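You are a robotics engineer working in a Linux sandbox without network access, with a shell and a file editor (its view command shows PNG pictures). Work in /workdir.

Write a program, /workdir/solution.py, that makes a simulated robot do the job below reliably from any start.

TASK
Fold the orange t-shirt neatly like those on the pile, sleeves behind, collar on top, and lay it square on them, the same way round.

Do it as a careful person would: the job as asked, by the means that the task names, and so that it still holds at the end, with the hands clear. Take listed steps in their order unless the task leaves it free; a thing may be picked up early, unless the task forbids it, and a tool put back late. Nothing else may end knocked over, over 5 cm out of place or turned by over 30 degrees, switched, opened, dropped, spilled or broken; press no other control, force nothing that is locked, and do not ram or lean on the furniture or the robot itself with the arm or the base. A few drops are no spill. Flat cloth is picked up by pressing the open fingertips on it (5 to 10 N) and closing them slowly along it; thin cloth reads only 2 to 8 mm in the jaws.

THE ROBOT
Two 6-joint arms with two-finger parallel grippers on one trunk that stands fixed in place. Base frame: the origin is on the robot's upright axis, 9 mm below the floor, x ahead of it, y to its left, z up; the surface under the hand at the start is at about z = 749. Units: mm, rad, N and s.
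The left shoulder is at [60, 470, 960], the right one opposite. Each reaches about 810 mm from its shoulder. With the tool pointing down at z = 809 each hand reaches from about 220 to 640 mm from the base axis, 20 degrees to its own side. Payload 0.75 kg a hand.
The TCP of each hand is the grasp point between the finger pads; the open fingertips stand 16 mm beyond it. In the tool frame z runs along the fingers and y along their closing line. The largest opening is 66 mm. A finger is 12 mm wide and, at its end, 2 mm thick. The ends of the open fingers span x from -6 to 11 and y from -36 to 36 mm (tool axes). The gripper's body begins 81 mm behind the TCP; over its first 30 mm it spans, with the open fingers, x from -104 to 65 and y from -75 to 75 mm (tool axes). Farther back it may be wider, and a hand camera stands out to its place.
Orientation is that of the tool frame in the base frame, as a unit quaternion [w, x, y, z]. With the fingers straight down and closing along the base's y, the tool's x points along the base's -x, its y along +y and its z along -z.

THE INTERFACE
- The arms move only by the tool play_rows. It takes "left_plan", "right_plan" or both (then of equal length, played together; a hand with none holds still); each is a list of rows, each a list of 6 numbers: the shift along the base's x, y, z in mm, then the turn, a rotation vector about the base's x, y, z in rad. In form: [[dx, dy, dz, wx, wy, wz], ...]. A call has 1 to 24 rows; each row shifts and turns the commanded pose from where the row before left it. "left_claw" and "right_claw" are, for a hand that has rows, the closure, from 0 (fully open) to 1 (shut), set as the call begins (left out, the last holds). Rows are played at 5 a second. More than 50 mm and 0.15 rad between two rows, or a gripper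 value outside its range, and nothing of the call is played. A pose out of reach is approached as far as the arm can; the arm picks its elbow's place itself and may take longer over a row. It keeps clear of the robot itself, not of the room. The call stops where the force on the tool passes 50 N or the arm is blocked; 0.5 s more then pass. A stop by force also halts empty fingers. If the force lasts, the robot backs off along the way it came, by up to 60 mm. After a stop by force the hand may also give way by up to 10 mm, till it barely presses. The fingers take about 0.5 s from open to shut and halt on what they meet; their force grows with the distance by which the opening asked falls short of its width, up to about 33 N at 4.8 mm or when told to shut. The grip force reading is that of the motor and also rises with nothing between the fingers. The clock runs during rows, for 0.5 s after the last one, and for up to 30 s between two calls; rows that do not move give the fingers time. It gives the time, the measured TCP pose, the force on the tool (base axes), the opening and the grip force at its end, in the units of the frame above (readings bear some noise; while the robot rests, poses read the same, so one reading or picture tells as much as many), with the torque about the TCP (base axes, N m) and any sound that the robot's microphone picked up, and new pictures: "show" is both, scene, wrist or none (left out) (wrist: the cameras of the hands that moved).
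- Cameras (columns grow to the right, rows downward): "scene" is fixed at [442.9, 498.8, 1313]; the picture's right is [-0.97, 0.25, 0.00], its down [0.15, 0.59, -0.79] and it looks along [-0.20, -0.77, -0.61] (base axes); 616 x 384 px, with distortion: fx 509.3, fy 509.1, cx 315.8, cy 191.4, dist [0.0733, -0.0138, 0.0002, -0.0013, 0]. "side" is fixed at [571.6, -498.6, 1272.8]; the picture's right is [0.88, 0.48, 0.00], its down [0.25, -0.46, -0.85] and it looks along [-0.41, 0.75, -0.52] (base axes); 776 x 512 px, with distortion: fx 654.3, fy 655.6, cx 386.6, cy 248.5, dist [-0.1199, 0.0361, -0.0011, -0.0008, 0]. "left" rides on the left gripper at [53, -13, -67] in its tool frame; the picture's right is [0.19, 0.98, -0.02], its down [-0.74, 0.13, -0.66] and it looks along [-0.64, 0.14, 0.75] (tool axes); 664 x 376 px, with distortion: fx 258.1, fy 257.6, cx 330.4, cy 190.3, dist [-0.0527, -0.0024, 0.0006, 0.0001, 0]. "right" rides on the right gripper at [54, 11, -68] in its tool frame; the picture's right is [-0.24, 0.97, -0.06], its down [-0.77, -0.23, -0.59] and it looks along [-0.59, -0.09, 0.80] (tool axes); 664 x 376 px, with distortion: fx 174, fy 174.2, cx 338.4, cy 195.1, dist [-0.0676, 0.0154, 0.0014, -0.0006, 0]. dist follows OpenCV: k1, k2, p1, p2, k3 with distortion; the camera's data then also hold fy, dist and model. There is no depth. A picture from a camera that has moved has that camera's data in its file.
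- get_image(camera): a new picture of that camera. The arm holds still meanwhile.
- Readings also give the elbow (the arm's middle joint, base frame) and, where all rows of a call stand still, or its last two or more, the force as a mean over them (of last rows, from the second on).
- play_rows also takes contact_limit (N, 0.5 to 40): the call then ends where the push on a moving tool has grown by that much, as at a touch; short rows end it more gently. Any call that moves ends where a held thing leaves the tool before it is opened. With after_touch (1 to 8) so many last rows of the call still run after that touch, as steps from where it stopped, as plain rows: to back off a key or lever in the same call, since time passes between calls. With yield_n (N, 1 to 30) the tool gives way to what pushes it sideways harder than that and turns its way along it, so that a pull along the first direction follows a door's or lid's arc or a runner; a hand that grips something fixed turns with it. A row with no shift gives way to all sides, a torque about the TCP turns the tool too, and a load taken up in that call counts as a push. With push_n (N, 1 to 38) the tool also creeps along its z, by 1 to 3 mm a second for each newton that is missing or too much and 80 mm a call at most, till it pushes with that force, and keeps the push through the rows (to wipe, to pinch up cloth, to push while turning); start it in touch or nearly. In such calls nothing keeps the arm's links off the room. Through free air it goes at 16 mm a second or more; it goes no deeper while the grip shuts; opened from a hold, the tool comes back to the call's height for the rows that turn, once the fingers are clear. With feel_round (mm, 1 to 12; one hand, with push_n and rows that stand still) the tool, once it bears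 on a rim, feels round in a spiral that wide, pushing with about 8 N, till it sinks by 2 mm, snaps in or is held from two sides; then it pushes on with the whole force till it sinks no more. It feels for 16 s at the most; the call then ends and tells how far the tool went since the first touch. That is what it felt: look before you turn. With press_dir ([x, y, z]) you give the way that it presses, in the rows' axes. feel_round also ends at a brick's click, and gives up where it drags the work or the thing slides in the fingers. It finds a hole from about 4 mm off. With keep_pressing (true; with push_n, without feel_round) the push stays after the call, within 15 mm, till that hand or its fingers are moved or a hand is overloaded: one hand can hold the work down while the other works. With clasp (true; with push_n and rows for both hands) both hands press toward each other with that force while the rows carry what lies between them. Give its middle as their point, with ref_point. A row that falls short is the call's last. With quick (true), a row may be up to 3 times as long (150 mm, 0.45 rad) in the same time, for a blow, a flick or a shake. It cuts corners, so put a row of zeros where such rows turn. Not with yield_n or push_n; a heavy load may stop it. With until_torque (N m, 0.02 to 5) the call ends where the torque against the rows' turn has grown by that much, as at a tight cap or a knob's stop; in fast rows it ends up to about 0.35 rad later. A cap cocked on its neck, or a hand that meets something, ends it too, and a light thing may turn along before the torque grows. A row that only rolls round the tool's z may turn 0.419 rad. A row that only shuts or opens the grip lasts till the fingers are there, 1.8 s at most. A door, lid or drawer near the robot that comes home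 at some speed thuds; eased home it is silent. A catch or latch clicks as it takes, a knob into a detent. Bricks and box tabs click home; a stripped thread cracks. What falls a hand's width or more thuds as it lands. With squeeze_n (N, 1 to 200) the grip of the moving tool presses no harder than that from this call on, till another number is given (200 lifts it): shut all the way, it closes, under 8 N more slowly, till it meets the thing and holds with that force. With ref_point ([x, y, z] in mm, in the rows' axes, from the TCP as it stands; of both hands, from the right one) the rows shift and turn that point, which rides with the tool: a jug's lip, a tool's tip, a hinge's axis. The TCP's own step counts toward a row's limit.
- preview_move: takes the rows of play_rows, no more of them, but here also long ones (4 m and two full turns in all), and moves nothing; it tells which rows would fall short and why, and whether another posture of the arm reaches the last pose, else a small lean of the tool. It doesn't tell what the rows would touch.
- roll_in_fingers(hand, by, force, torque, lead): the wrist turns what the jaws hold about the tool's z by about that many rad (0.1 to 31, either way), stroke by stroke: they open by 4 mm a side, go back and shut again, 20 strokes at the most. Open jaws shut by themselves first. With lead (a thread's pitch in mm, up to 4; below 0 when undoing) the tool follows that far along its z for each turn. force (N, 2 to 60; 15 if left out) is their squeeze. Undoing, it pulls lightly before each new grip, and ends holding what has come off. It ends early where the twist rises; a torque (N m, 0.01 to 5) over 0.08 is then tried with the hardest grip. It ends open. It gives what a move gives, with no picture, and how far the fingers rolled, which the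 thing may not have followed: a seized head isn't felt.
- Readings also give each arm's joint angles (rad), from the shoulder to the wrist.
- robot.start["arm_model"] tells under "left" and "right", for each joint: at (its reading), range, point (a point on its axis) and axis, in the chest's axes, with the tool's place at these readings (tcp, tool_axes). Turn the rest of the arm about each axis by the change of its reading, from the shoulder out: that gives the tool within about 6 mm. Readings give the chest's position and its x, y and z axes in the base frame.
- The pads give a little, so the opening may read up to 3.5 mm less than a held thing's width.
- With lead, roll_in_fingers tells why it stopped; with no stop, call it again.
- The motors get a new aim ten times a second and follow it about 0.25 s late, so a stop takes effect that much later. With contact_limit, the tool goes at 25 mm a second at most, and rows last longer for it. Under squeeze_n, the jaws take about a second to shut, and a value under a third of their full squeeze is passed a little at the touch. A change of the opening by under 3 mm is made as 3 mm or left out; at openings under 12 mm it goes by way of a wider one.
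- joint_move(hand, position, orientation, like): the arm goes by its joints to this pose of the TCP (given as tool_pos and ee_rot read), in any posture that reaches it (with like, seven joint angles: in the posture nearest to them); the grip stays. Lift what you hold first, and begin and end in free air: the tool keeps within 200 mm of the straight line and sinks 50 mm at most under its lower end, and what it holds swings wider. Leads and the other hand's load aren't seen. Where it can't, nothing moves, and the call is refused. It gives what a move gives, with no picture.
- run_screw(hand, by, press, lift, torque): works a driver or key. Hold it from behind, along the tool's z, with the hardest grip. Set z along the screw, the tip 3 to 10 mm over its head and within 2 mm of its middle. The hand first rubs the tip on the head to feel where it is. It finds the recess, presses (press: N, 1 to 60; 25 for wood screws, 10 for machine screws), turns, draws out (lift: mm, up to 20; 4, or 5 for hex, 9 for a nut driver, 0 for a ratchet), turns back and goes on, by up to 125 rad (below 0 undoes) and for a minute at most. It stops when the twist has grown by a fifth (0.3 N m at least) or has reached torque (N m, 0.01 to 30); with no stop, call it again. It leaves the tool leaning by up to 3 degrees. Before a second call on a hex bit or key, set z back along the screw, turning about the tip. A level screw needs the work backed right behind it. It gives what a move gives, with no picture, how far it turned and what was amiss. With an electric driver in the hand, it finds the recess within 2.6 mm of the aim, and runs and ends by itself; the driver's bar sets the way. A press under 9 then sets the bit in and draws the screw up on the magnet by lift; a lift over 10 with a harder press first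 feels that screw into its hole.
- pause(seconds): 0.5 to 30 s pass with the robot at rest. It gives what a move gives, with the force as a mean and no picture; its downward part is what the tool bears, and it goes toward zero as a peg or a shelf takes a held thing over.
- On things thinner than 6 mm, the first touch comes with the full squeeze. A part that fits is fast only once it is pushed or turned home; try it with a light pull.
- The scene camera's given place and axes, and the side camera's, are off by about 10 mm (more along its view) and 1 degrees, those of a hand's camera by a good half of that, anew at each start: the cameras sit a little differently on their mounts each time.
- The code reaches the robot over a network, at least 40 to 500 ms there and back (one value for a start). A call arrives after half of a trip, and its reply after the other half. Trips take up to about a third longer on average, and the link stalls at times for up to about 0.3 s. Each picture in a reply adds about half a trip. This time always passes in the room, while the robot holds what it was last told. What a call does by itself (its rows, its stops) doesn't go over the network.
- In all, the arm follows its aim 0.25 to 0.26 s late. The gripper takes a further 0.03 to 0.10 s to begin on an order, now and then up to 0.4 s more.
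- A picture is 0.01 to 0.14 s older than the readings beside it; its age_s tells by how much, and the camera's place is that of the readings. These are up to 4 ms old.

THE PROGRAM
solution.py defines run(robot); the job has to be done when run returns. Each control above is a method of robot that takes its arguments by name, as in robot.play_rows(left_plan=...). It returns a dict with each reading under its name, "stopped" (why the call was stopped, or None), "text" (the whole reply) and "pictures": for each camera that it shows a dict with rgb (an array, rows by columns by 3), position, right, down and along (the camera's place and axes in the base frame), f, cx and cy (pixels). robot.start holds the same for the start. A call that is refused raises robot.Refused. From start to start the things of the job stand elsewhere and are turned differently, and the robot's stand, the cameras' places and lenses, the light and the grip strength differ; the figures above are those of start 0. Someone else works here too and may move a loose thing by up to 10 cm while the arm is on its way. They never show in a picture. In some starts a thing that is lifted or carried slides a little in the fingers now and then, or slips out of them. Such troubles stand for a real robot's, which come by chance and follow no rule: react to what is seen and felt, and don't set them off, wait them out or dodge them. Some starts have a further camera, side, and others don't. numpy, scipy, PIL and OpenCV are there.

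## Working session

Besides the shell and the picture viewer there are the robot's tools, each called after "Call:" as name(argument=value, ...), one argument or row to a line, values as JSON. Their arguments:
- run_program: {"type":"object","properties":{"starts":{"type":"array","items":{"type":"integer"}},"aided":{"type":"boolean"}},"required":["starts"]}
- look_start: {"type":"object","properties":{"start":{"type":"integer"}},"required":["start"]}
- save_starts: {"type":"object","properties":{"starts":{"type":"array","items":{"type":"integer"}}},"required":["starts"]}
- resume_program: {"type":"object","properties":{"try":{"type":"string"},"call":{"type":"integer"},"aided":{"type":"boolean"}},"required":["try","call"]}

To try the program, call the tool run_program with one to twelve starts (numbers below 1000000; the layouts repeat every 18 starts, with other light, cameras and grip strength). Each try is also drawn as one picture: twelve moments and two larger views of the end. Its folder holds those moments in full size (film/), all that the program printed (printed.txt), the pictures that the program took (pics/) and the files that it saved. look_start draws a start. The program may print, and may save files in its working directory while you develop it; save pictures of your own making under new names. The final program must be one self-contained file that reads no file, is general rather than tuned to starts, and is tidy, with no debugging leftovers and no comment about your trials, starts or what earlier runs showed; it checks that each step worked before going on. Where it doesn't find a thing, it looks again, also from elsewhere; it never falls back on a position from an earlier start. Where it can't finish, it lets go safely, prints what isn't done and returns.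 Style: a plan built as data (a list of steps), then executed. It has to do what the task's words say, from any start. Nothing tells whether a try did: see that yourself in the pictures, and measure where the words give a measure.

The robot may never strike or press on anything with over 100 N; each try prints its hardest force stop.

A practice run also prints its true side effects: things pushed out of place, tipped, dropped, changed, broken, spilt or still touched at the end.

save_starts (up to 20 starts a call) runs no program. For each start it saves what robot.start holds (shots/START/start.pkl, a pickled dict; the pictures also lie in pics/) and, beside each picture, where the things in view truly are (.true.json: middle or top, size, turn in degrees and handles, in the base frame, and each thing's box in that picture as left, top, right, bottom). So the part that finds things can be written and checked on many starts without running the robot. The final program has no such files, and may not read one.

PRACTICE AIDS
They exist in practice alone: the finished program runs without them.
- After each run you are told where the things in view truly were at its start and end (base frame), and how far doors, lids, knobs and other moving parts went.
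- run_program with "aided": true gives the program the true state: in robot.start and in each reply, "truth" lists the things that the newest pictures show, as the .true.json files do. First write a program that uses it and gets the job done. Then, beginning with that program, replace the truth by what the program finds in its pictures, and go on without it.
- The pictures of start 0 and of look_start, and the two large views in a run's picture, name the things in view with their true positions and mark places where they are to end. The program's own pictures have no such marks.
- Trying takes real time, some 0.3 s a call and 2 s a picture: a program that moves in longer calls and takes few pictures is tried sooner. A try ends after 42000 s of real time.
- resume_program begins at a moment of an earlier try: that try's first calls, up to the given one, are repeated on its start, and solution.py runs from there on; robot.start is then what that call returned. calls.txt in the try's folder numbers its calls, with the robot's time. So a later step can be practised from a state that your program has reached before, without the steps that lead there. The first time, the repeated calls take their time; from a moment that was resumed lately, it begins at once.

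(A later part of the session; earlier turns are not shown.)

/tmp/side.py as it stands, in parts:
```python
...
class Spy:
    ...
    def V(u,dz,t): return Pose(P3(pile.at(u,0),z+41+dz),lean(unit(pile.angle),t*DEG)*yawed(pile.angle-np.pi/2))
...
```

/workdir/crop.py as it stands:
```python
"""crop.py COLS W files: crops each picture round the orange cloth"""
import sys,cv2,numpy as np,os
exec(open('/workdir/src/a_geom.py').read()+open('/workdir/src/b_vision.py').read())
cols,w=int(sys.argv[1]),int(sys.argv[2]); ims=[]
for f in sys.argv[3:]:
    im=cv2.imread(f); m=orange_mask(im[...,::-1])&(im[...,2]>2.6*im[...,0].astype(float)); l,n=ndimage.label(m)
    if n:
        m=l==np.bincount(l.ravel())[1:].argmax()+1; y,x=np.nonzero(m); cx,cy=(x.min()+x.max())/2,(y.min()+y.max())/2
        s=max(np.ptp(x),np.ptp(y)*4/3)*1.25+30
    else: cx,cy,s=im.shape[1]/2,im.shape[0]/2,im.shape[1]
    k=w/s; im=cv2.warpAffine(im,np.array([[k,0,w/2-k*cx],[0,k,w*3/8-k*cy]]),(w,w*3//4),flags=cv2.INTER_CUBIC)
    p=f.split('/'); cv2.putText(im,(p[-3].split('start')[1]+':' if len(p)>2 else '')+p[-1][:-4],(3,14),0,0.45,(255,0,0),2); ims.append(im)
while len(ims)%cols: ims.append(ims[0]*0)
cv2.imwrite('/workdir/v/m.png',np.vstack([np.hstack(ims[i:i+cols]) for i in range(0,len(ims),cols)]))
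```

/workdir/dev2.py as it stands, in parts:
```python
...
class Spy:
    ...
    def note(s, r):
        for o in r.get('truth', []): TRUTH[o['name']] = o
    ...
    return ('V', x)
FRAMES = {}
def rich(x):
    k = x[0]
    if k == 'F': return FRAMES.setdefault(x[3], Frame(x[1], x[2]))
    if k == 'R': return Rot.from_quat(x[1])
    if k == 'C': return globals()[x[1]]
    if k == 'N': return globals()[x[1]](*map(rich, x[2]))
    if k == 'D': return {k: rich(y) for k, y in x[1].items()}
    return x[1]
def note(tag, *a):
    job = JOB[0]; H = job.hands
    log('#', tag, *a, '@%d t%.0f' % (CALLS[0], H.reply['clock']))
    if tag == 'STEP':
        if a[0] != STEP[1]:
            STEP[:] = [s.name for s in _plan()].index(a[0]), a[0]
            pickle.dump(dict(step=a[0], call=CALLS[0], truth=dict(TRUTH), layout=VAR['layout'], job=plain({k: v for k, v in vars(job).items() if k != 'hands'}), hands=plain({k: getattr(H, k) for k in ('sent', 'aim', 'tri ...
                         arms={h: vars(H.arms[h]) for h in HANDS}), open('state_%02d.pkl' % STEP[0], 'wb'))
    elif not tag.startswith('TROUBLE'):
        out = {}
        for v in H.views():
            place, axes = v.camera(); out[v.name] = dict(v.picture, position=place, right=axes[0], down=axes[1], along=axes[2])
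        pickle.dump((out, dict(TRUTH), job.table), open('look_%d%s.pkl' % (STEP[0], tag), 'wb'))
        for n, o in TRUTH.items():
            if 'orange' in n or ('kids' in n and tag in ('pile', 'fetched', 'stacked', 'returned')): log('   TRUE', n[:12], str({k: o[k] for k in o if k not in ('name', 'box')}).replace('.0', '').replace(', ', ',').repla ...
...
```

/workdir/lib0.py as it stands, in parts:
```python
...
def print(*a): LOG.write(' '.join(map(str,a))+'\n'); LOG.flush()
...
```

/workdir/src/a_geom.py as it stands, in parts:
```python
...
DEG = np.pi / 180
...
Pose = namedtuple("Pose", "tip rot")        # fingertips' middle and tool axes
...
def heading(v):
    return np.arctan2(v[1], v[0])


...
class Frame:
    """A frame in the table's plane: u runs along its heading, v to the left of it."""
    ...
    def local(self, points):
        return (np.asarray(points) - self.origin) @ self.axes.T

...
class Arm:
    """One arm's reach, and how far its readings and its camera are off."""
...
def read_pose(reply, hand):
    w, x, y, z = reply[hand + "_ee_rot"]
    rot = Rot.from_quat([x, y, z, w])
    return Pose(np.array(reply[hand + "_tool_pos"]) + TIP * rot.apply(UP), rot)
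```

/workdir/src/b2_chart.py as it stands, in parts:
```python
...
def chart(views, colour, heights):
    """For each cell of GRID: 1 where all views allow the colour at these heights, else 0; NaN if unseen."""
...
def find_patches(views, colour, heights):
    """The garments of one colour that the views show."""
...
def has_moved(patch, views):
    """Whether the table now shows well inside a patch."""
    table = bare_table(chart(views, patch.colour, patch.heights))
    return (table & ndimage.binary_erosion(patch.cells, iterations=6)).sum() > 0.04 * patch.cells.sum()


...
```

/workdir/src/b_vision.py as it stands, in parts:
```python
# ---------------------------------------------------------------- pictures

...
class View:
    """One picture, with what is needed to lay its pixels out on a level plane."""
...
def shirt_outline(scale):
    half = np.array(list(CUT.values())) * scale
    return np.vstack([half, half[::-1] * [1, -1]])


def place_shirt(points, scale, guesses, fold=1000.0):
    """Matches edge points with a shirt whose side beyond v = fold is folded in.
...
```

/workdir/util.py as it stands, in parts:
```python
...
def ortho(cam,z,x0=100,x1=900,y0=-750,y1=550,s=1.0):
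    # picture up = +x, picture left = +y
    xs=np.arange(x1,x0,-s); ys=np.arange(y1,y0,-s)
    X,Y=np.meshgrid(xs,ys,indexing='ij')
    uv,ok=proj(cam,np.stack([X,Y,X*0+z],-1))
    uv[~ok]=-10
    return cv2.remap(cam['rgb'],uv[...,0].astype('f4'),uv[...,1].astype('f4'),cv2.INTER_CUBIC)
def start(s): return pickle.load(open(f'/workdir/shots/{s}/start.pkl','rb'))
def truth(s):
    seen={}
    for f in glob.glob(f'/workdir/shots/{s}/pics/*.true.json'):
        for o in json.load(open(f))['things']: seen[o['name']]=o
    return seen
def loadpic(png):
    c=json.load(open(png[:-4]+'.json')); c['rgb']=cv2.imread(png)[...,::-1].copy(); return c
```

```bash
cd /workdir && ls runs/016_start2/pics; python crop.py 3 420 $(ls runs/016_start2/pics/*scene*.png | tail -6) $(ls runs/016_start2/pics/*right*.png | tail -1) $(ls runs/016_start2/pics/*left*.png | tail -2); for e in e12 e14 e15; do echo "== $e"; cat $e.py | cut -c1-200; done; grep -h TRUE runs/020_start{1,6,10}/log.txt | grep -E 'blue|teal' | cut -c1-150 | head -40
```

```text
082_left.json
082_left.png
082_right.json
082_right.png
082_scene.json
082_scene.png
086_left.json
086_left.png
086_right.json
086_right.png
086_scene.json
086_scene.png
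087_left.json
087_left.png
087_right.json
087_right.png
087_scene.json
087_scene.png
088_left.json
088_left.png
088_right.json
088_right.png
088_scene.json
088_scene.png
089_left.json
089_left.png
089_right.json
089_right.png
089_scene.json
089_scene.png
090_left.json
090_left.png
090_right.json
090_right.png
090_scene.json
090_scene.png
091_left.json
091_left.png
091_right.json
091_right.png
091_scene.json
091_scene.png
094_left.json
094_left.png
094_right.json
094_right.png
094_scene.json
094_scene.png
== e12
def run(robot):
    H,z,off=setup(robot,2,ERR); pile=Frame((283,-399),19*DEG); h='right'; R=[h]
    H.swing({'left':Pose(np.array([250,330,z+330]),lean((0.3,-1),.3)*yawed(-1.2))})
    f=Frame(np.array([432,0])+off,-2*DEG)
    scoop(H,z,{h:(f.at(0,0),f.angle,90)},tilt=30,w=56,push=14)
    def W(f,u,dz,t): return S(f.at(u,0),z+dz,f.angle,90,t)
    H.follow({h:[W(f,30,22,20)]},pace=20)
    g=Frame((340,-60),0)
    t=MODE
    H.follow({h:[W(g,20,25,t),W(g,25,80,t),W(g,45,150,t)]},pace=30,show='both')
    H.follow({h:[W(g,70,230,t),S((400,-130),z+275,0,90,t)]},pace=30,show='both'); snap(H,'hang',z)
    H.follow({h:[W(pile,225,275,t),W(pile,225,235,t)]},pace=25,show='both'); snap(H,'over',z)
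    H.follow({h:[W(pile,150,205,0),W(pile,90,160,0)]},pace=25,show='both')
    H.follow({h:[W(pile,45,105,5),W(pile,20,62,8)]},pace=25,show='both')
    H.shift(R,opening=36,hold=1)
    H.follow({h:[W(pile,-5,75,5),W(pile,-10,130,0)]},pace=20)
    H.swing({'right':Pose(P3(pile.at(40,0),z+260),yawed(pile.angle))},opening=66,show='both'); snap(H,'end',z)
== e14
def centre(name): return np.array([o for n,o in TRUTH.items() if name in n][0]['centre'][:2])
def run(robot):
    H,z,off=setup(robot,2,ERR); pile=Frame((283,-399),19*DEG); c0=pile.local(centre('blue kids'))
    f=Frame(np.array([432,0])+off,-2*DEG); g=Frame((495,10),0)
    H.swing({'right':Pose(P3(pile.at(40,0),z+260),yawed(pile.angle))})
    slide(H,z,f,g,{'left':(70,0)},{'left':0},mid=110,opening=66)
    H.swing({'left':Pose(np.array([300,260,z+300]),lean((0.3,-1),.2)*yawed(-1.2))})
    p=Frame((240,-10),0)
    slide(H,z+38,pile,p,{'right':(110,0)},{'right':0},mid=110,opening=66,force=5)
    o=look(H,z,(470,0),'near'); near,far,wn,wf=box(o,off); f=Frame(near-[5,0],heading(far-near))
    p=Frame(centre('blue kids')-c0,0); log('pile',p.origin,centre('teal'),'packet',f.origin,f.angle/DEG,wn)
    edgegrip(H,z,{h:(f.at(20,SIDE[h]*wn/2),f.angle-SIDE[h]*75*DEG,-SIDE[h]*90) for h in HANDS},tilt=26,w=58,gap=10)
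    def W(h,f,u,dz,roll,tilt,v=80):
        s=SIDE[h]; return S(f.at(u,s*v),z+dz,f.angle-s*75*DEG,-s*roll,tilt)
    H.follow({h:[W(h,f,24,60,80,26),W(h,f,30,160,50,26)] for h in HANDS},pace=30,show='both')
    H.follow({h:[W(h,f,30,245,30,26),W(h,p,240,250,30,26)] for h in HANDS},pace=30,show='both'); snap(H,'hang',z)
    H.follow({h:[W(h,p,190,245,35,24),W(h,p,130,215,45,22)] for h in HANDS},pace=25,show='both')
    H.follow({h:[W(h,p,75,160,60,18),W(h,p,40,105,80,16),W(h,p,24,56,90,15)] for h in HANDS},pace=25,show='both')
    H.shift(HANDS,opening=24,hold=1)
    H.follow({h:[W(h,p,24,68,90,15,112),W(h,p,24,130,90,15,135)] for h in HANDS},pace=25)
    look(H,z+40,(350,0),'laid'); log(centre('blue kids'),centre('teal'))
    slide(H,z+58,p,pile,{'right':(110,0)},{'right':pile.angle},mid=110,opening=66,force=5)
    H.swing({'right':Pose(P3(pile.at(40,0),z+260),yawed(pile.angle))},opening=66,show='both'); snap(H,'end',z)
== e15
def centre(name): return np.array([o for n,o in TRUTH.items() if name in n][0]['centre'][:2])
def run(robot):
    H,z,off=setup(robot,2,ERR); pile=Frame((283,-399),19*DEG)
    f=Frame((481.5,10.7),-8.5*DEG); p=Frame((256,-38),-3*DEG); half=95
    scoop(H,z,{h:(f.at(100,SIDE[h]*half),f.angle-SIDE[h]*68*DEG,SIDE[h]*90) for h in HANDS},tilt=40,w=56,push=14)
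    def W(h,f,u,dz,tilt,v):
        s=SIDE[h]; return S(f.at(u,s*v),z+dz,f.angle-s*68*DEG,s*90,tilt)
    def V(h,f,u,dz,tilt,v):
        s=SIDE[h]; return S(f.at(u,s*v),z+dz,f.angle-s*85*DEG,s*90,tilt)
    H.follow({h:[W(h,f,112,70,42,66)] for h in HANDS},pace=20,show='both')
    H.follow({h:[V(h,f,105,140,45,66)] for h in HANDS},pace=20,show='both'); snap(H,'hang',z)
    H.follow({h:[V(h,p,112,140,40,78)] for h in HANDS},pace=25,show='both'); snap(H,'taut',z)
    H.follow({h:[V(h,p,112,140,40,50)] for h in HANDS},pace=25,show='both'); snap(H,'slack',z)
    H.follow({h:[V(h,p,112,95,40,58),V(h,p,112,56,40,76)] for h in HANDS},pace=15,show='both')
    H.shift(HANDS,opening=30,hold=1)
    H.follow({h:[V(h,p,112,66,40,112),V(h,p,112,130,30,135)] for h in HANDS},pace=25)
    look(H,z+40,(350,0),'laid'); log(centre('blue kids'),centre('teal'))
   TRUE folded blue  {centre: [322,-393,769],corners: [[243,-502,771],[439,-447,774],[370,-274,775],[191,-373,771]],top_z: 779}
   TRUE folded teal  {centre: [314,-390,748],corners: [[230,-495,751],[428,-449,755],[367,-274,756],[184,-364,752]],top_z: 758}
   TRUE folded blue  {centre: [322,-393,769],corners: [[243,-502,771],[439,-447,774],[370,-274,775],[191,-373,771]],top_z: 779}
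   TRUE folded teal  {centre: [314,-390,748],corners: [[230,-495,751],[428,-449,755],[367,-274,756],[184,-364,752]],top_z: 758}
   TRUE folded blue  {centre: [324,-168,768],corners: [[218,-248,771],[415,-256,775],[406,-72,775],[204,-109,772]],top_z: 779}
   TRUE folded teal  {centre: [316,-168,748],corners: [[206,-246,751],[407,-258,755],[404,-73,756],[198,-106,752]],top_z: 758}
   TRUE folded blue  {centre: [324,-168,768],corners: [[218,-248,771],[415,-256,775],[406,-72,775],[204,-109,772]],top_z: 779}
   TRUE folded teal  {centre: [316,-168,748],corners: [[206,-246,751],[407,-258,755],[404,-73,739],[198,-106,752]],top_z: 758}
   TRUE folded blue  {centre: [324,-168,768],corners: [[218,-248,771],[415,-256,775],[406,-72,775],[204,-109,772]],top_z: 779}
   TRUE folded teal  {centre: [316,-168,748],corners: [[206,-246,751],[407,-258,755],[404,-73,739],[198,-106,752]],top_z: 758}
   TRUE folded blue  {centre: [324,-168,768],corners: [[218,-248,771],[416,-256,773],[406,-73,774],[204,-109,772]],top_z: 779}
   TRUE folded teal  {centre: [316,-168,748],corners: [[206,-246,751],[407,-258,755],[404,-73,739],[197,-106,752]],top_z: 758}
   TRUE folded blue  {centre: [324,-169,767],corners: [[217,-249,770],[417,-257,770],[405,-73,775],[204,-109,772]],top_z: 779}
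   TRUE folded teal  {centre: [316,-169,748],corners: [[205,-246,751],[408,-258,755],[403,-73,739],[198,-106,752]],top_z: 758}
   TRUE folded blue  {centre: [324,-169,767],corners: [[217,-249,770],[417,-257,770],[405,-73,775],[204,-109,772]],top_z: 779}
   TRUE folded teal  {centre: [316,-169,748],corners: [[205,-246,751],[408,-258,755],[403,-73,739],[198,-106,752]],top_z: 758}
   TRUE folded blue  {centre: [324,-169,768],corners: [[217,-248,771],[418,-257,771],[405,-72,775],[204,-109,772]],top_z: 779}
   TRUE folded teal  {centre: [316,-169,748],corners: [[205,-246,751],[408,-258,755],[403,-73,739],[198,-106,752]],top_z: 758}
   TRUE folded blue  {centre: [414,-426,779],corners: [[411,-560,781],[541,-403,784],[386,-301,785],[294,-484,781]],top_z: 789}
   TRUE folded teal  {centre: [406,-428,758],corners: [[396,-562,761],[533,-411,765],[383,-302,766],[284,-480,762]],top_z: 768}
   TRUE folded blue  {centre: [414,-426,779],corners: [[411,-560,781],[541,-403,784],[386,-301,785],[294,-484,781]],top_z: 789}
   TRUE folded teal  {centre: [406,-428,758],corners: [[396,-562,761],[533,-411,765],[383,-302,766],[284,-480,762]],top_z: 768}
   TRUE folded blue  {centre: [325,-161,778],corners: [[226,-248,781],[424,-242,785],[398,-59,785],[202,-112,782]],top_z: 789}
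   TRUE folded teal  {centre: [316,-161,758],corners: [[213,-247,761],[414,-243,765],[396,-59,749],[193,-109,762]],top_z: 769}
   TRUE folded blue  {centre: [325,-161,777],corners: [[226,-249,781],[424,-241,784],[400,-59,783],[202,-112,782]],top_z: 789}
   TRUE folded teal  {centre: [317,-161,758],corners: [[212,-247,761],[415,-243,765],[396,-59,749],[193,-109,762]],top_z: 768}
   TRUE folded blue  {centre: [401,-407,776],corners: [[373,-536,781],[529,-407,781],[431,-281,783],[273,-442,775]],top_z: 789}
   TRUE folded teal  {centre: [391,-410,757],corners: [[355,-540,761],[521,-412,764],[428,-283,764],[261,-439,755]],top_z: 769}
   TRUE folded blue  {centre: [398,-419,776],corners: [[371,-548,780],[527,-419,782],[428,-293,783],[270,-453,775]],top_z: 789}
   TRUE folded teal  {centre: [389,-421,757],corners: [[354,-551,760],[519,-425,764],[425,-296,764],[258,-450,755]],top_z: 769}
   TRUE folded blue  {centre: [492,-397,767],corners: [[400,-495,769],[602,-464,772],[554,-285,774],[364,-360,770]],top_z: 777}
   TRUE folded teal  {centre: [485,-393,746],corners: [[389,-487,749],[591,-465,753],[552,-284,754],[359,-350,750]],top_z: 757}
   TRUE folded blue  {centre: [492,-397,767],corners: [[400,-495,769],[602,-464,772],[554,-285,774],[364,-360,770]],top_z: 777}
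   TRUE folded teal  {centre: [485,-393,746],corners: [[389,-487,749],[591,-465,753],[552,-284,754],[359,-350,750]],top_z: 757}
   TRUE folded blue  {centre: [340,-170,766],corners: [[234,-250,769],[430,-257,758],[423,-73,774],[223,-112,769]],top_z: 778}
   TRUE folded teal  {centre: [341,-176,746],corners: [[230,-253,749],[431,-266,753],[429,-80,737],[225,-112,749]],top_z: 757}
   TRUE folded blue  {centre: [340,-170,765],corners: [[234,-250,769],[431,-257,757],[425,-72,770],[223,-111,770]],top_z: 777}
   TRUE folded teal  {centre: [341,-176,746],corners: [[230,-253,749],[431,-266,753],[429,-80,737],[225,-112,749]],top_z: 757}
   TRUE folded blue  {centre: [406,-278,764],corners: [[305,-366,770],[506,-353,770],[507,-194,765],[286,-229,770]],top_z: 777}
   TRUE folded teal  {centre: [407,-282,746],corners: [[299,-367,750],[505,-361,753],[483,-178,752],[287,-228,750]],top_z: 757}
```

View /workdir/v/m.png

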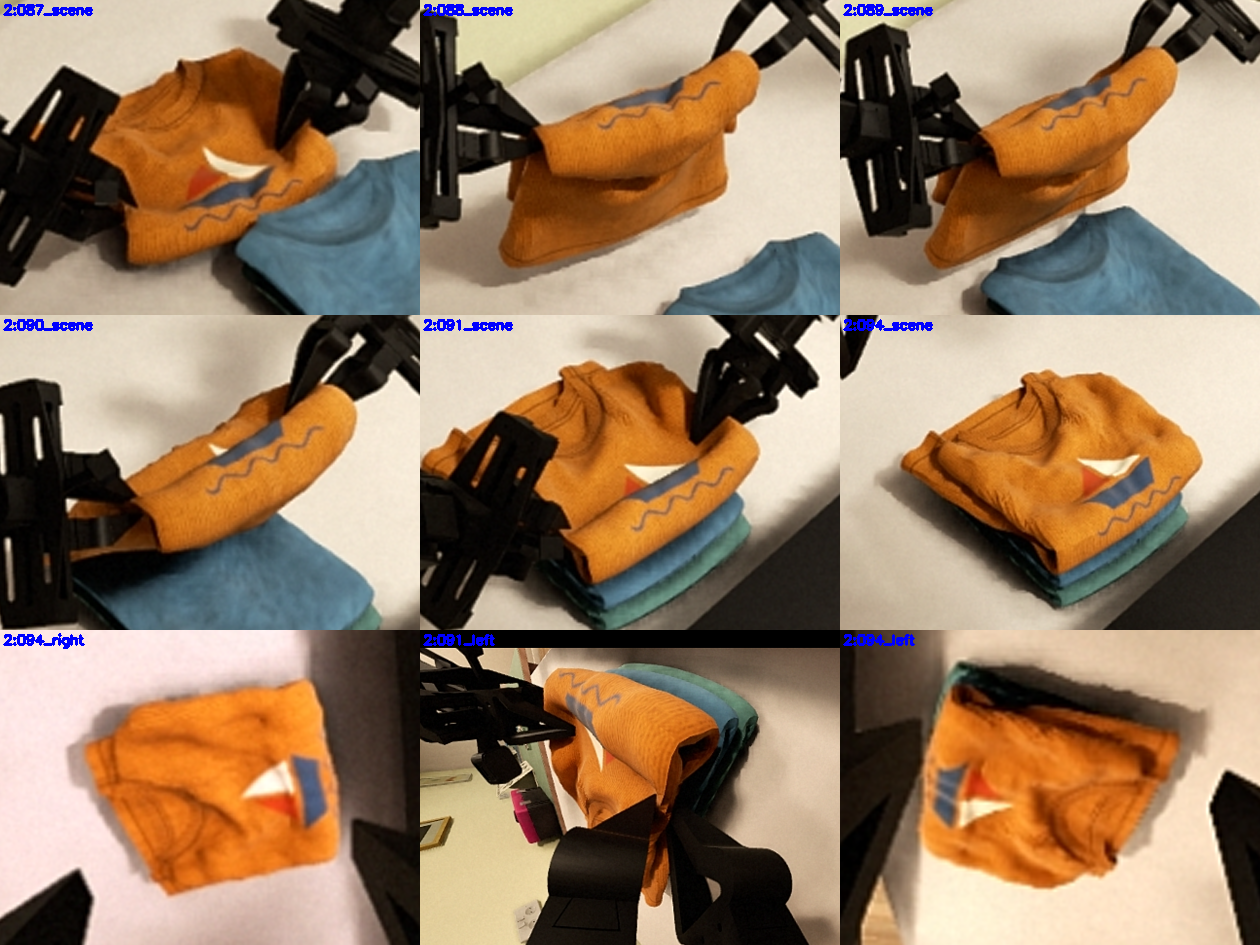

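```bash
cd /workdir && cat util.py t_clear.py && python - <<'E'
from util import *
import numpy as np
exec(open('src/a_geom.py').read())
a=Arm(start(0),'left'); print(a.shoulder,a.upper,a.fore,a.hand)
for n in range(18):
    T=truth(n); o=T['orange t-shirt']; oc=np.array(o['own_corners'])[:,:2]; hem=(oc[0]+oc[1])/2
    s=''
    if 'folded blue kids t-shirt' in T:
        c=np.array(T['folded blue kids t-shirt']['corners'])[:,:2]; c=c[np.argsort(c[:,0])]; s=(T['folded blue kids t-shirt']['centre'][:2],round(heading(c[2:].mean(0)-c[:2].mean(0))/DEG))
    print(n,o['centre'][:2],round(heading(np.array(o['neck'][:2])-hem)/DEG),s)
ims=[]
for k in (1,6,10):
    pics,T,z=pickle.load(open(f'runs/020_start{k}/look_2shirt.pkl','rb'))
    ims.append(np.vstack([ortho(pics[c],z,100,1150,-500,600,2.8)[...,::-1] for c in('left','right')]))
cv2.imwrite('v/m.png',np.hstack(ims))
E
```

```text
import cv2, numpy as np, pickle, json, glob, os
def proj(cam, P):
    P=np.asarray(P,float)
    R=np.array([cam['right'],cam['down'],cam['along']],float)
    q=(P-np.asarray(cam['position']))@R.T
    z=np.maximum(q[...,2],1e-3)
    x=q[...,0]/z; y=q[...,1]/z
    k1,k2,p1,p2,k3=cam['dist']
    r2=x*x+y*y
    g=1+k1*r2+k2*r2*r2+k3*r2**3
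    xd=x*g+2*p1*x*y+p2*(r2+2*x*x); yd=y*g+p1*(r2+2*y*y)+2*p2*x*y
    ok=(q[...,2]>1)&(1+3*k1*r2+5*k2*r2*r2>0.1)&(r2<9)
    return np.stack([cam['f']*xd+cam['cx'],cam['fy']*yd+cam['cy']],-1),ok
def ortho(cam,z,x0=100,x1=900,y0=-750,y1=550,s=1.0):
    # picture up = +x, picture left = +y
    xs=np.arange(x1,x0,-s); ys=np.arange(y1,y0,-s)
    X,Y=np.meshgrid(xs,ys,indexing='ij')
    uv,ok=proj(cam,np.stack([X,Y,X*0+z],-1))
    uv[~ok]=-10
    return cv2.remap(cam['rgb'],uv[...,0].astype('f4'),uv[...,1].astype('f4'),cv2.INTER_CUBIC)
def start(s): return pickle.load(open(f'/workdir/shots/{s}/start.pkl','rb'))
def truth(s):
    seen={}
    for f in glob.glob(f'/workdir/shots/{s}/pics/*.true.json'):
        for o in json.load(open(f))['things']: seen[o['name']]=o
    return seen
def loadpic(png):
    c=json.load(open(png[:-4]+'.json')); c['rgb']=cv2.imread(png)[...,::-1].copy(); return c
exec(''.join(open('src/'+f).read() for f in('a_geom.py','b_vision.py')))
from util import truth
import sys
P=shirt_outline(1); P=np.vstack([np.linspace(a,b,10) for a,b in zip(P,np.roll(P,-1,0))])
for bulge in ((0,0),(0,30),(20,50)):
  out=[];xs=[]
  for n in range(18):
    T=truth(n); o=T['orange t-shirt']
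    if 'folded blue kids t-shirt' not in T: continue
    oc=np.array(o['own_corners'])[:,:2]; hem=(oc[0]+oc[1])/2; f=Frame(hem,heading(np.array(o['neck'][:2])-hem)).moved(217); g=Frame((495,-130),np.pi/2).moved(217)
    c=np.array(T['folded blue kids t-shirt']['corners'])[:,:2]; c=c[np.argsort(c[:,0])]; PF=Frame(c.mean(0),heading(c[2:].mean(0)-c[:2].mean(0)))
    d=[];x=[]
    for t in np.linspace(0,1,30):
        q=f.toward(g,t); q=Frame(q.origin+np.sin(np.pi*t)*np.array(bulge),q.angle).moved(-217); W=q.origin+P@q.axes
        d.append((np.abs(PF.local(W))-[112,90]).max(1).min()); x.append(W[:,0].min())
    out.append((n,round(min(d)),round(d[-1]),round(PF.angle/DEG))); xs.append(round(min(x)))
  print(bulge,out,xs)
[ 60.1 470.  960. ] 305.8065401524304 299.9800160010663 215.7520713284345
0 [426.0, 54.0] 1 ([365.0, -447.0], -30)
1 [454.0, 50.0] -17 ([322.0, -393.0], 22)
2 [434.0, 71.0] 5 ([395.0, -358.0], 19)
3 [443.0, 148.0] -1 ([487.0, -297.0], 21)
4 [419.0, 124.0] -1 ([522.0, -335.0], 5)
5 [462.0, 50.0] 4 ([351.0, -357.0], 5)
6 [437.0, 25.0] -4 ([414.0, -426.0], -33)
7 [428.0, 58.0] 2 ([352.0, -408.0], 11)
8 [502.0, 137.0] 5 ([517.0, -346.0], -4)
9 [458.0, 109.0] -5 ([544.0, -319.0], -17)
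10 [453.0, 52.0] -1 ([492.0, -397.0], 15)
11 [486.0, 125.0] 8 ([461.0, -283.0], 7)
12 [491.0, -32.0] 19 ([355.0, -532.0], -26)
13 [496.0, 137.0] -1 ([406.0, -284.0], 0)
14 [468.0, 156.0] 26 
15 [513.0, 161.0] 6 ([615.0, -296.0], 38)
16 [455.0, -81.0] -7 ([384.0, -523.0], -13)
17 [466.0, 27.0] -21 ([316.0, -423.0], -8)
```

View /workdir/v/m.png

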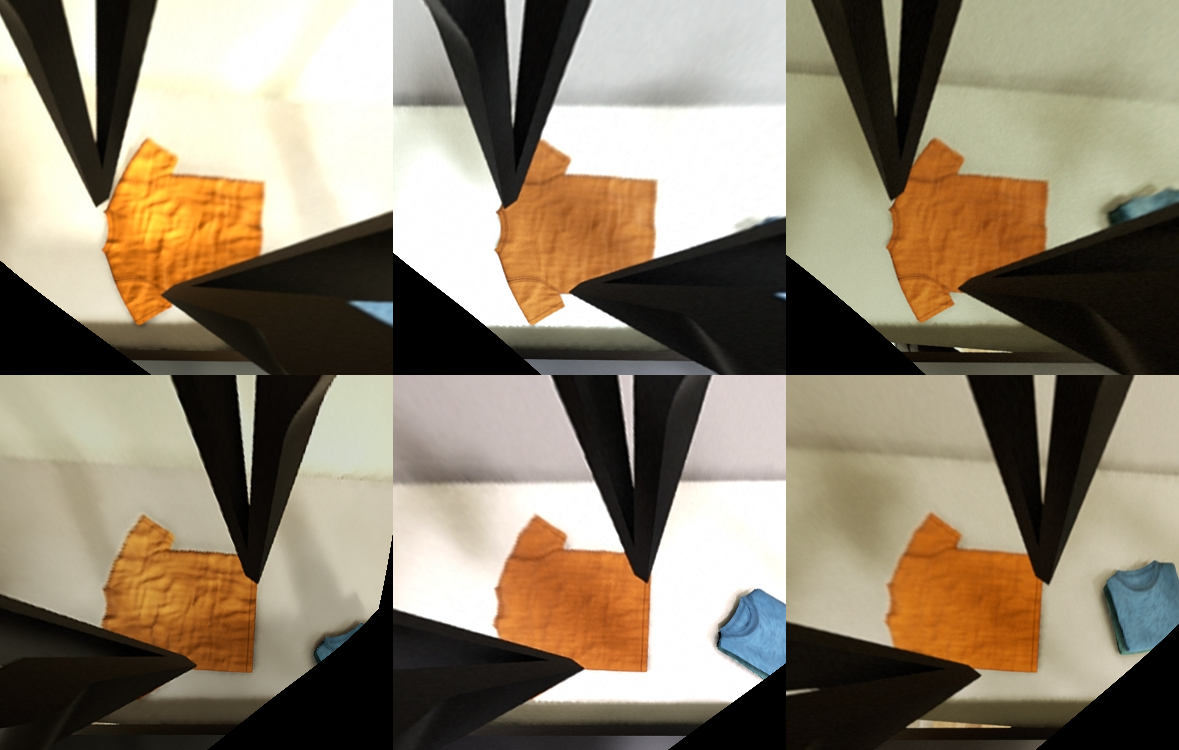

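```bash
cd /workdir && cat > ov.py <<'E'
"""ov.py RUN tag starts [S] [folds]: merged top view with the chart's edge and the fitted outline"""
import sys
from util import *
exec(''.join(open('src/'+f).read() for f in('a_geom.py','b_vision.py','b2_chart.py')))
run,tag=sys.argv[1:3]; S=float(sys.argv[4]); ims=[]
for k in sys.argv[3].split(','):
    pics,T,z=pickle.load(open(glob.glob(f'runs/{run}_start{k}')[0]+f'/look_{tag}.pkl','rb')); o=T['orange t-shirt']; x,y,_=o['centre']; h=300
    views=[View(n,p,np.zeros(6)) for n,p in pics.items()]
    A=[ortho(pics[c],z+2,x-h,x+h,y-h,y+h,S)[...,::-1] for c in('left','right')]
    im=np.where((A[0].max(2)>0.6*A[1].max(2))[...,None],A[0],A[1]).copy()
    px=lambda P:np.c_[(y+h-P[:,1])/S,(x+h-P[:,0])/S].round().astype('i4')
    p=min(find_patches(views,orange_mask,[z+2]),key=lambda p:np.linalg.norm(p.middle-(x,y)))
    for q in px(p.edge[::3]): cv2.circle(im,tuple(map(int,q)),0,(255,0,0))
    oc=np.array(o['own_corners'])[:,:2]; hem=(oc[0]+oc[1])/2
    f,_,miss=place_shirt(p.edge,1,[Frame(hem,heading(np.array(o['neck'][:2])-hem))]); print(k,miss,f.local(np.r_[oc,[o['neck'][:2]]]).round().tolist())
    cv2.polylines(im,[px(f.origin+shirt_outline(1)@f.axes)],True,(0,160,0)); ims.append(im)
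cv2.imwrite('v/m.png',np.hstack(ims))
E
python ov.py 020 2shirt 1,6,3 1.3; ./lg runs/020_start6/log.txt 170 | sed -n '/turn the shirt cross/,/STEP fold in the near/p' | grep -v TRUE
```

```text
1 5.827045117025884 [[10.0, -159.0], [16.0, 170.0], [345.0, 252.0], [350.0, -251.0], [434.0, 3.0]]
6 5.862671854707147 [[8.0, -166.0], [11.0, 166.0], [345.0, 249.0], [346.0, -255.0], [433.0, -2.0]]
3 6.6384940833448915 [[-1.0, -161.0], [19.0, 169.0], [342.0, 241.0], [344.0, -262.0], [431.0, -10.0]]
# STEP turn the shirt crosswise @9 t27
10 swing<hover<slide_shirt l aim [542 148 807] err [-2.4 3.5 -1.9] z [1 -2 -100] q [1 79 -32] Fz 0.0 w 39.9
10 swing<hover<slide_shirt r aim [272 -44 807] err [-2.2 -8.3 1 ] z [0 0 -100] q [0 60 64] Fz 0.3 w 39.9
11 press<slide_shirt l aim [542 148 745] err [3.3 -1.2 4.4] z [1 -2 -100] q [-1 71 -30] Fz 2.0 w 39.9
11 press<slide_shirt r aim [272 -44 745] err [1 -0.7 7 ] z [0 0 -100] q [0 54 64] Fz 5.7 w 39.9
12 press<slide_shirt l aim [542 148 742] err [3.6 -1.5 6.8] z [1 -2 -100] q [-1 71 -30] Fz 9.4 w 39.9
13 slide_shirt<carry_out<ru l aim [365 200 742] err [5.8 1.9 8.4] z [0 0 -100] q [-5 42 76] Fz 7.1 w 39.9
13 slide_shirt<carry_out<ru r aim [575 -55 745] err [-2.9 10.7 10.2] z [3 67 -74] q [47 58 -86] Fz 8.4 w 40.3
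14 shift<slide_shirt l aim [365 200 812] err [-3.7 3.4 -6.2] z [0 0 -100] q [-4 52 75] Fz -4.0 w 39.9
14 shift<slide_shirt r aim [575 -55 815] err [-6 5.4 -20.3] z [3 67 -74] q [44 63 -82] Fz -3.9 w 39.9
15 swing<survey<see_shirt l aim [340 297 1047] err [-0.4 -4.1 -2.7] z [1 -1 -100] q [-0 91 -21] Fz -2.2 w 66.1
15 swing<survey<see_shirt r aim [340 -123 1047] err [2.1 0.2 -8.5] z [1 1 -100] q [2 98 -7] Fz -2.0 w 66.1
# shirt [483.6 -131.3] 88.0 [1000 1000] 6.6 @15 t42
# STEP fold in the near side @15 t42
```

View /workdir/v/m.png

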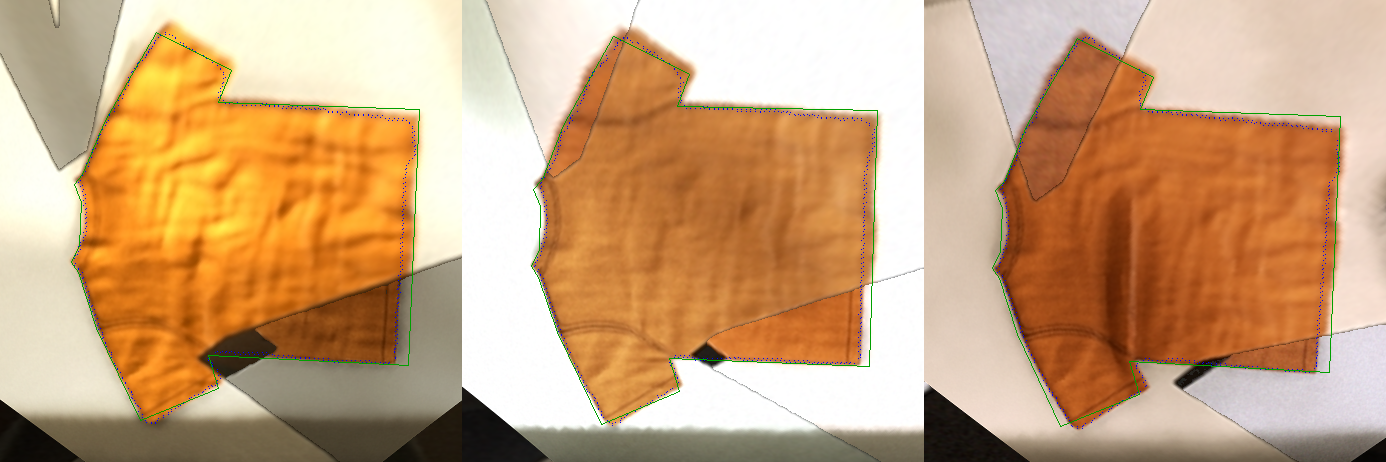

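```bash
cd /workdir && cat > offl.py <<'E'
"""offline helpers: views and job state of a run"""
from util import *
exec(''.join(open('/workdir/src/'+f).read() for f in('a_geom.py','b_vision.py','b2_chart.py')))
_d=open('/workdir/dev2.py').read(); exec(_d[_d.index('FRAMES = {}'):_d.index('def note(tag')])
def state(run,step):
    st=pickle.load(open(f'/workdir/runs/{run}/state_{step:02d}.pkl','rb')); return st,rich(st['job'])
def views_at(run,call,st):
    out=[]; s0=start(int(run.split('start')[1])) if os.path.exists(f"/workdir/shots/{run.split('start')[1]}") else start(0)
    for n in('left','right','scene'):
        f=f'/workdir/runs/{run}/pics/{call:03d}_{n}.png'
        if not os.path.exists(f): continue
        p=loadpic(f)
        if n=='scene': out.append(View(n,p,rich(st['hands'])['scene_errors'])); continue
        arm=Arm.__new__(Arm); vars(arm).update(st['arms'][n]); r0=read_pose(s0,n); p0=s0['pictures'][n]
        ax=lambda p:Rot.from_matrix(np.array([p['right'],p['down'],p['along']]).T)
        d=ax(p)*ax(p0).inv(); out.append(View(n,p,np.zeros(6),arm,Pose(np.array(p['position'])+d.apply(r0.tip-p0['position']),d*r0.rot)))
    return out
E
python - <<'E'
from offl import *
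rows=[]
for run,step,call in(('020_start3',5,31),('020_start9',3,18)):
    st,job=state(run,step); V=views_at(run,call,st); p=job['cloth']; print([v.name for v in V],has_moved(p,V),[has_moved(p,[v]) for v in V])
    sh=chart(V,p.colour,p.heights); im=np.zeros(sh.shape+(3,),'u1'); im[sh>.5]=(0,120,255); im[sh<=.5]=200; im[p.cells&~ndimage.binary_erosion(p.cells)]=(255,0,0)
    rows.append(np.hstack([cv2.resize(v.rgb[...,::-1],(400,230)) for v in V[:2]]+[cv2.resize(im[::-1,::-1],(390,230))]))
cv2.imwrite('v/m.png',np.vstack(rows))
E
ls runs/020_start3/pics | grep png | tr '\n' ' ' | cut -c1-600
```

```text
000_left.png 000_right.png 000_scene.png 000_side.png 001_left.png 001_right.png 002_left.png 002_right.png 003_left.png 003_right.png 005_left.png 005_right.png 006_left.png 006_right.png 008_left.png 008_right.png 009_left.png 009_right.png 009_scene.png 010_right.png 010_scene.png 011_right.png 011_scene.png 012_left.png 012_right.png 012_scene.png 018_left.png 018_right.png 018_scene.png 019_left.png 019_right.png 019_scene.png 024_scene.png 025_scene.png 028_left.png 028_right.png 028_scene.png 029_left.png 029_right.png 029_scene.png 035_left.png 035_right.png 035_scene.png 036_left.png Traceback (most recent call last):
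  File "<stdin>", line 4, in <module>
  File "<string>", line 431, in has_moved
  File "<string>", line 404, in chart
    return _wrapreduction(a, np.minimum, 'min', axis, None, out,
                          keepdims=keepdims, initial=initial, where=where)
    return ufunc.reduce(obj, axis, dtype, out, **passkwargs)
           ~~~~~~~~~~~~^^^^^^^^^^^^^^^^^^^^^^^^^^^^^^^^^^^^^
ValueError: zero-size array to reduction operation minimum which has no identity
```

View /workdir/v/m.png

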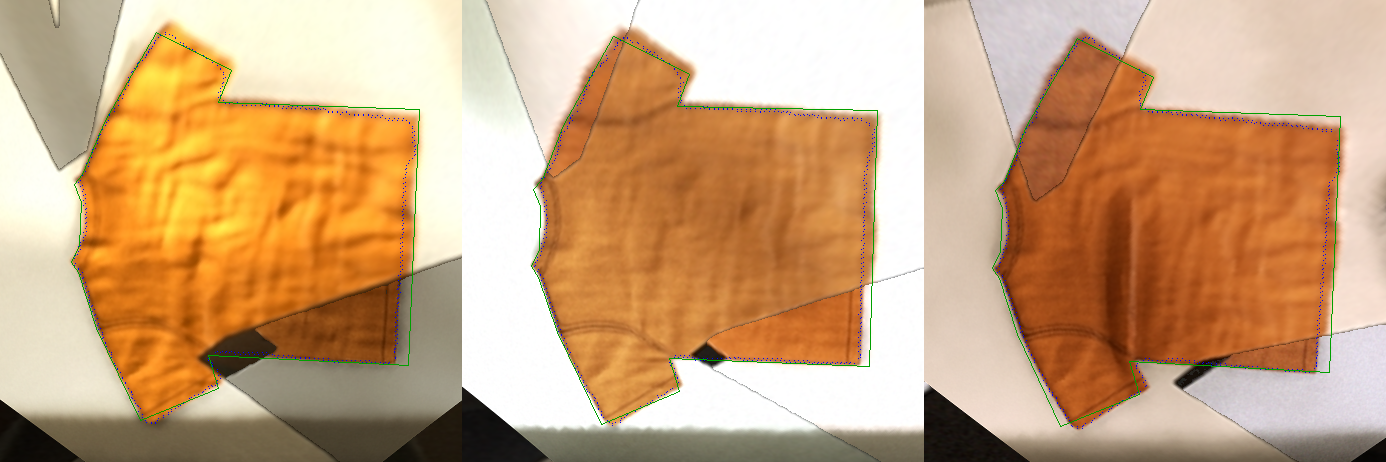

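```bash
cd /workdir && cut -c1-110 runs/020_start3/calls.txt | sed -n '1,12p;30,33p'; python - <<'E'
from offl import *
rows=[]
for run,step,call in(('020_start3',5,36),('020_start9',3,21)):
    st,job=state(run,step); V=views_at(run,call,st); p=job['cloth']; print([v.name for v in V],has_moved(p,V),[has_moved(p,[v]) for v in V])
    sh=chart(V,p.colour,p.heights); im=np.zeros(sh.shape+(3,),'u1'); im[sh>.5]=(0,120,255); im[sh<=.5]=200; im[p.cells&~ndimage.binary_erosion(p.cells)]=(255,0,0)
    rows.append(np.hstack([cv2.resize(v.rgb[...,::-1],(400,230)) for v in V[:2]]+[cv2.resize(im[::-1,::-1],(390,230))]))
cv2.imwrite('v/m.png',np.vstack(rows))
E
```

```text
1 1.6 s play_rows
2 4.1 s play_rows
3 8.3 s play_rows
4 12.5 s play_rows
5 16.8 s play_rows
6 19.8 s play_rows
7 22.9 s play_rows
8 29.1 s play_rows
9 32.7 s play_rows
10 37.0 s play_rows
11 39.9 s play_rows
12 41.1 s play_rows
30 86.0 s play_rows
31 90.0 s play_rows
32 92.5 s play_rows
33 94.5 s play_rows
['left', 'right', 'scene'] True [np.False_, np.True_, np.False_]
['left', 'right', 'scene'] False [np.False_, np.False_, np.False_]
```

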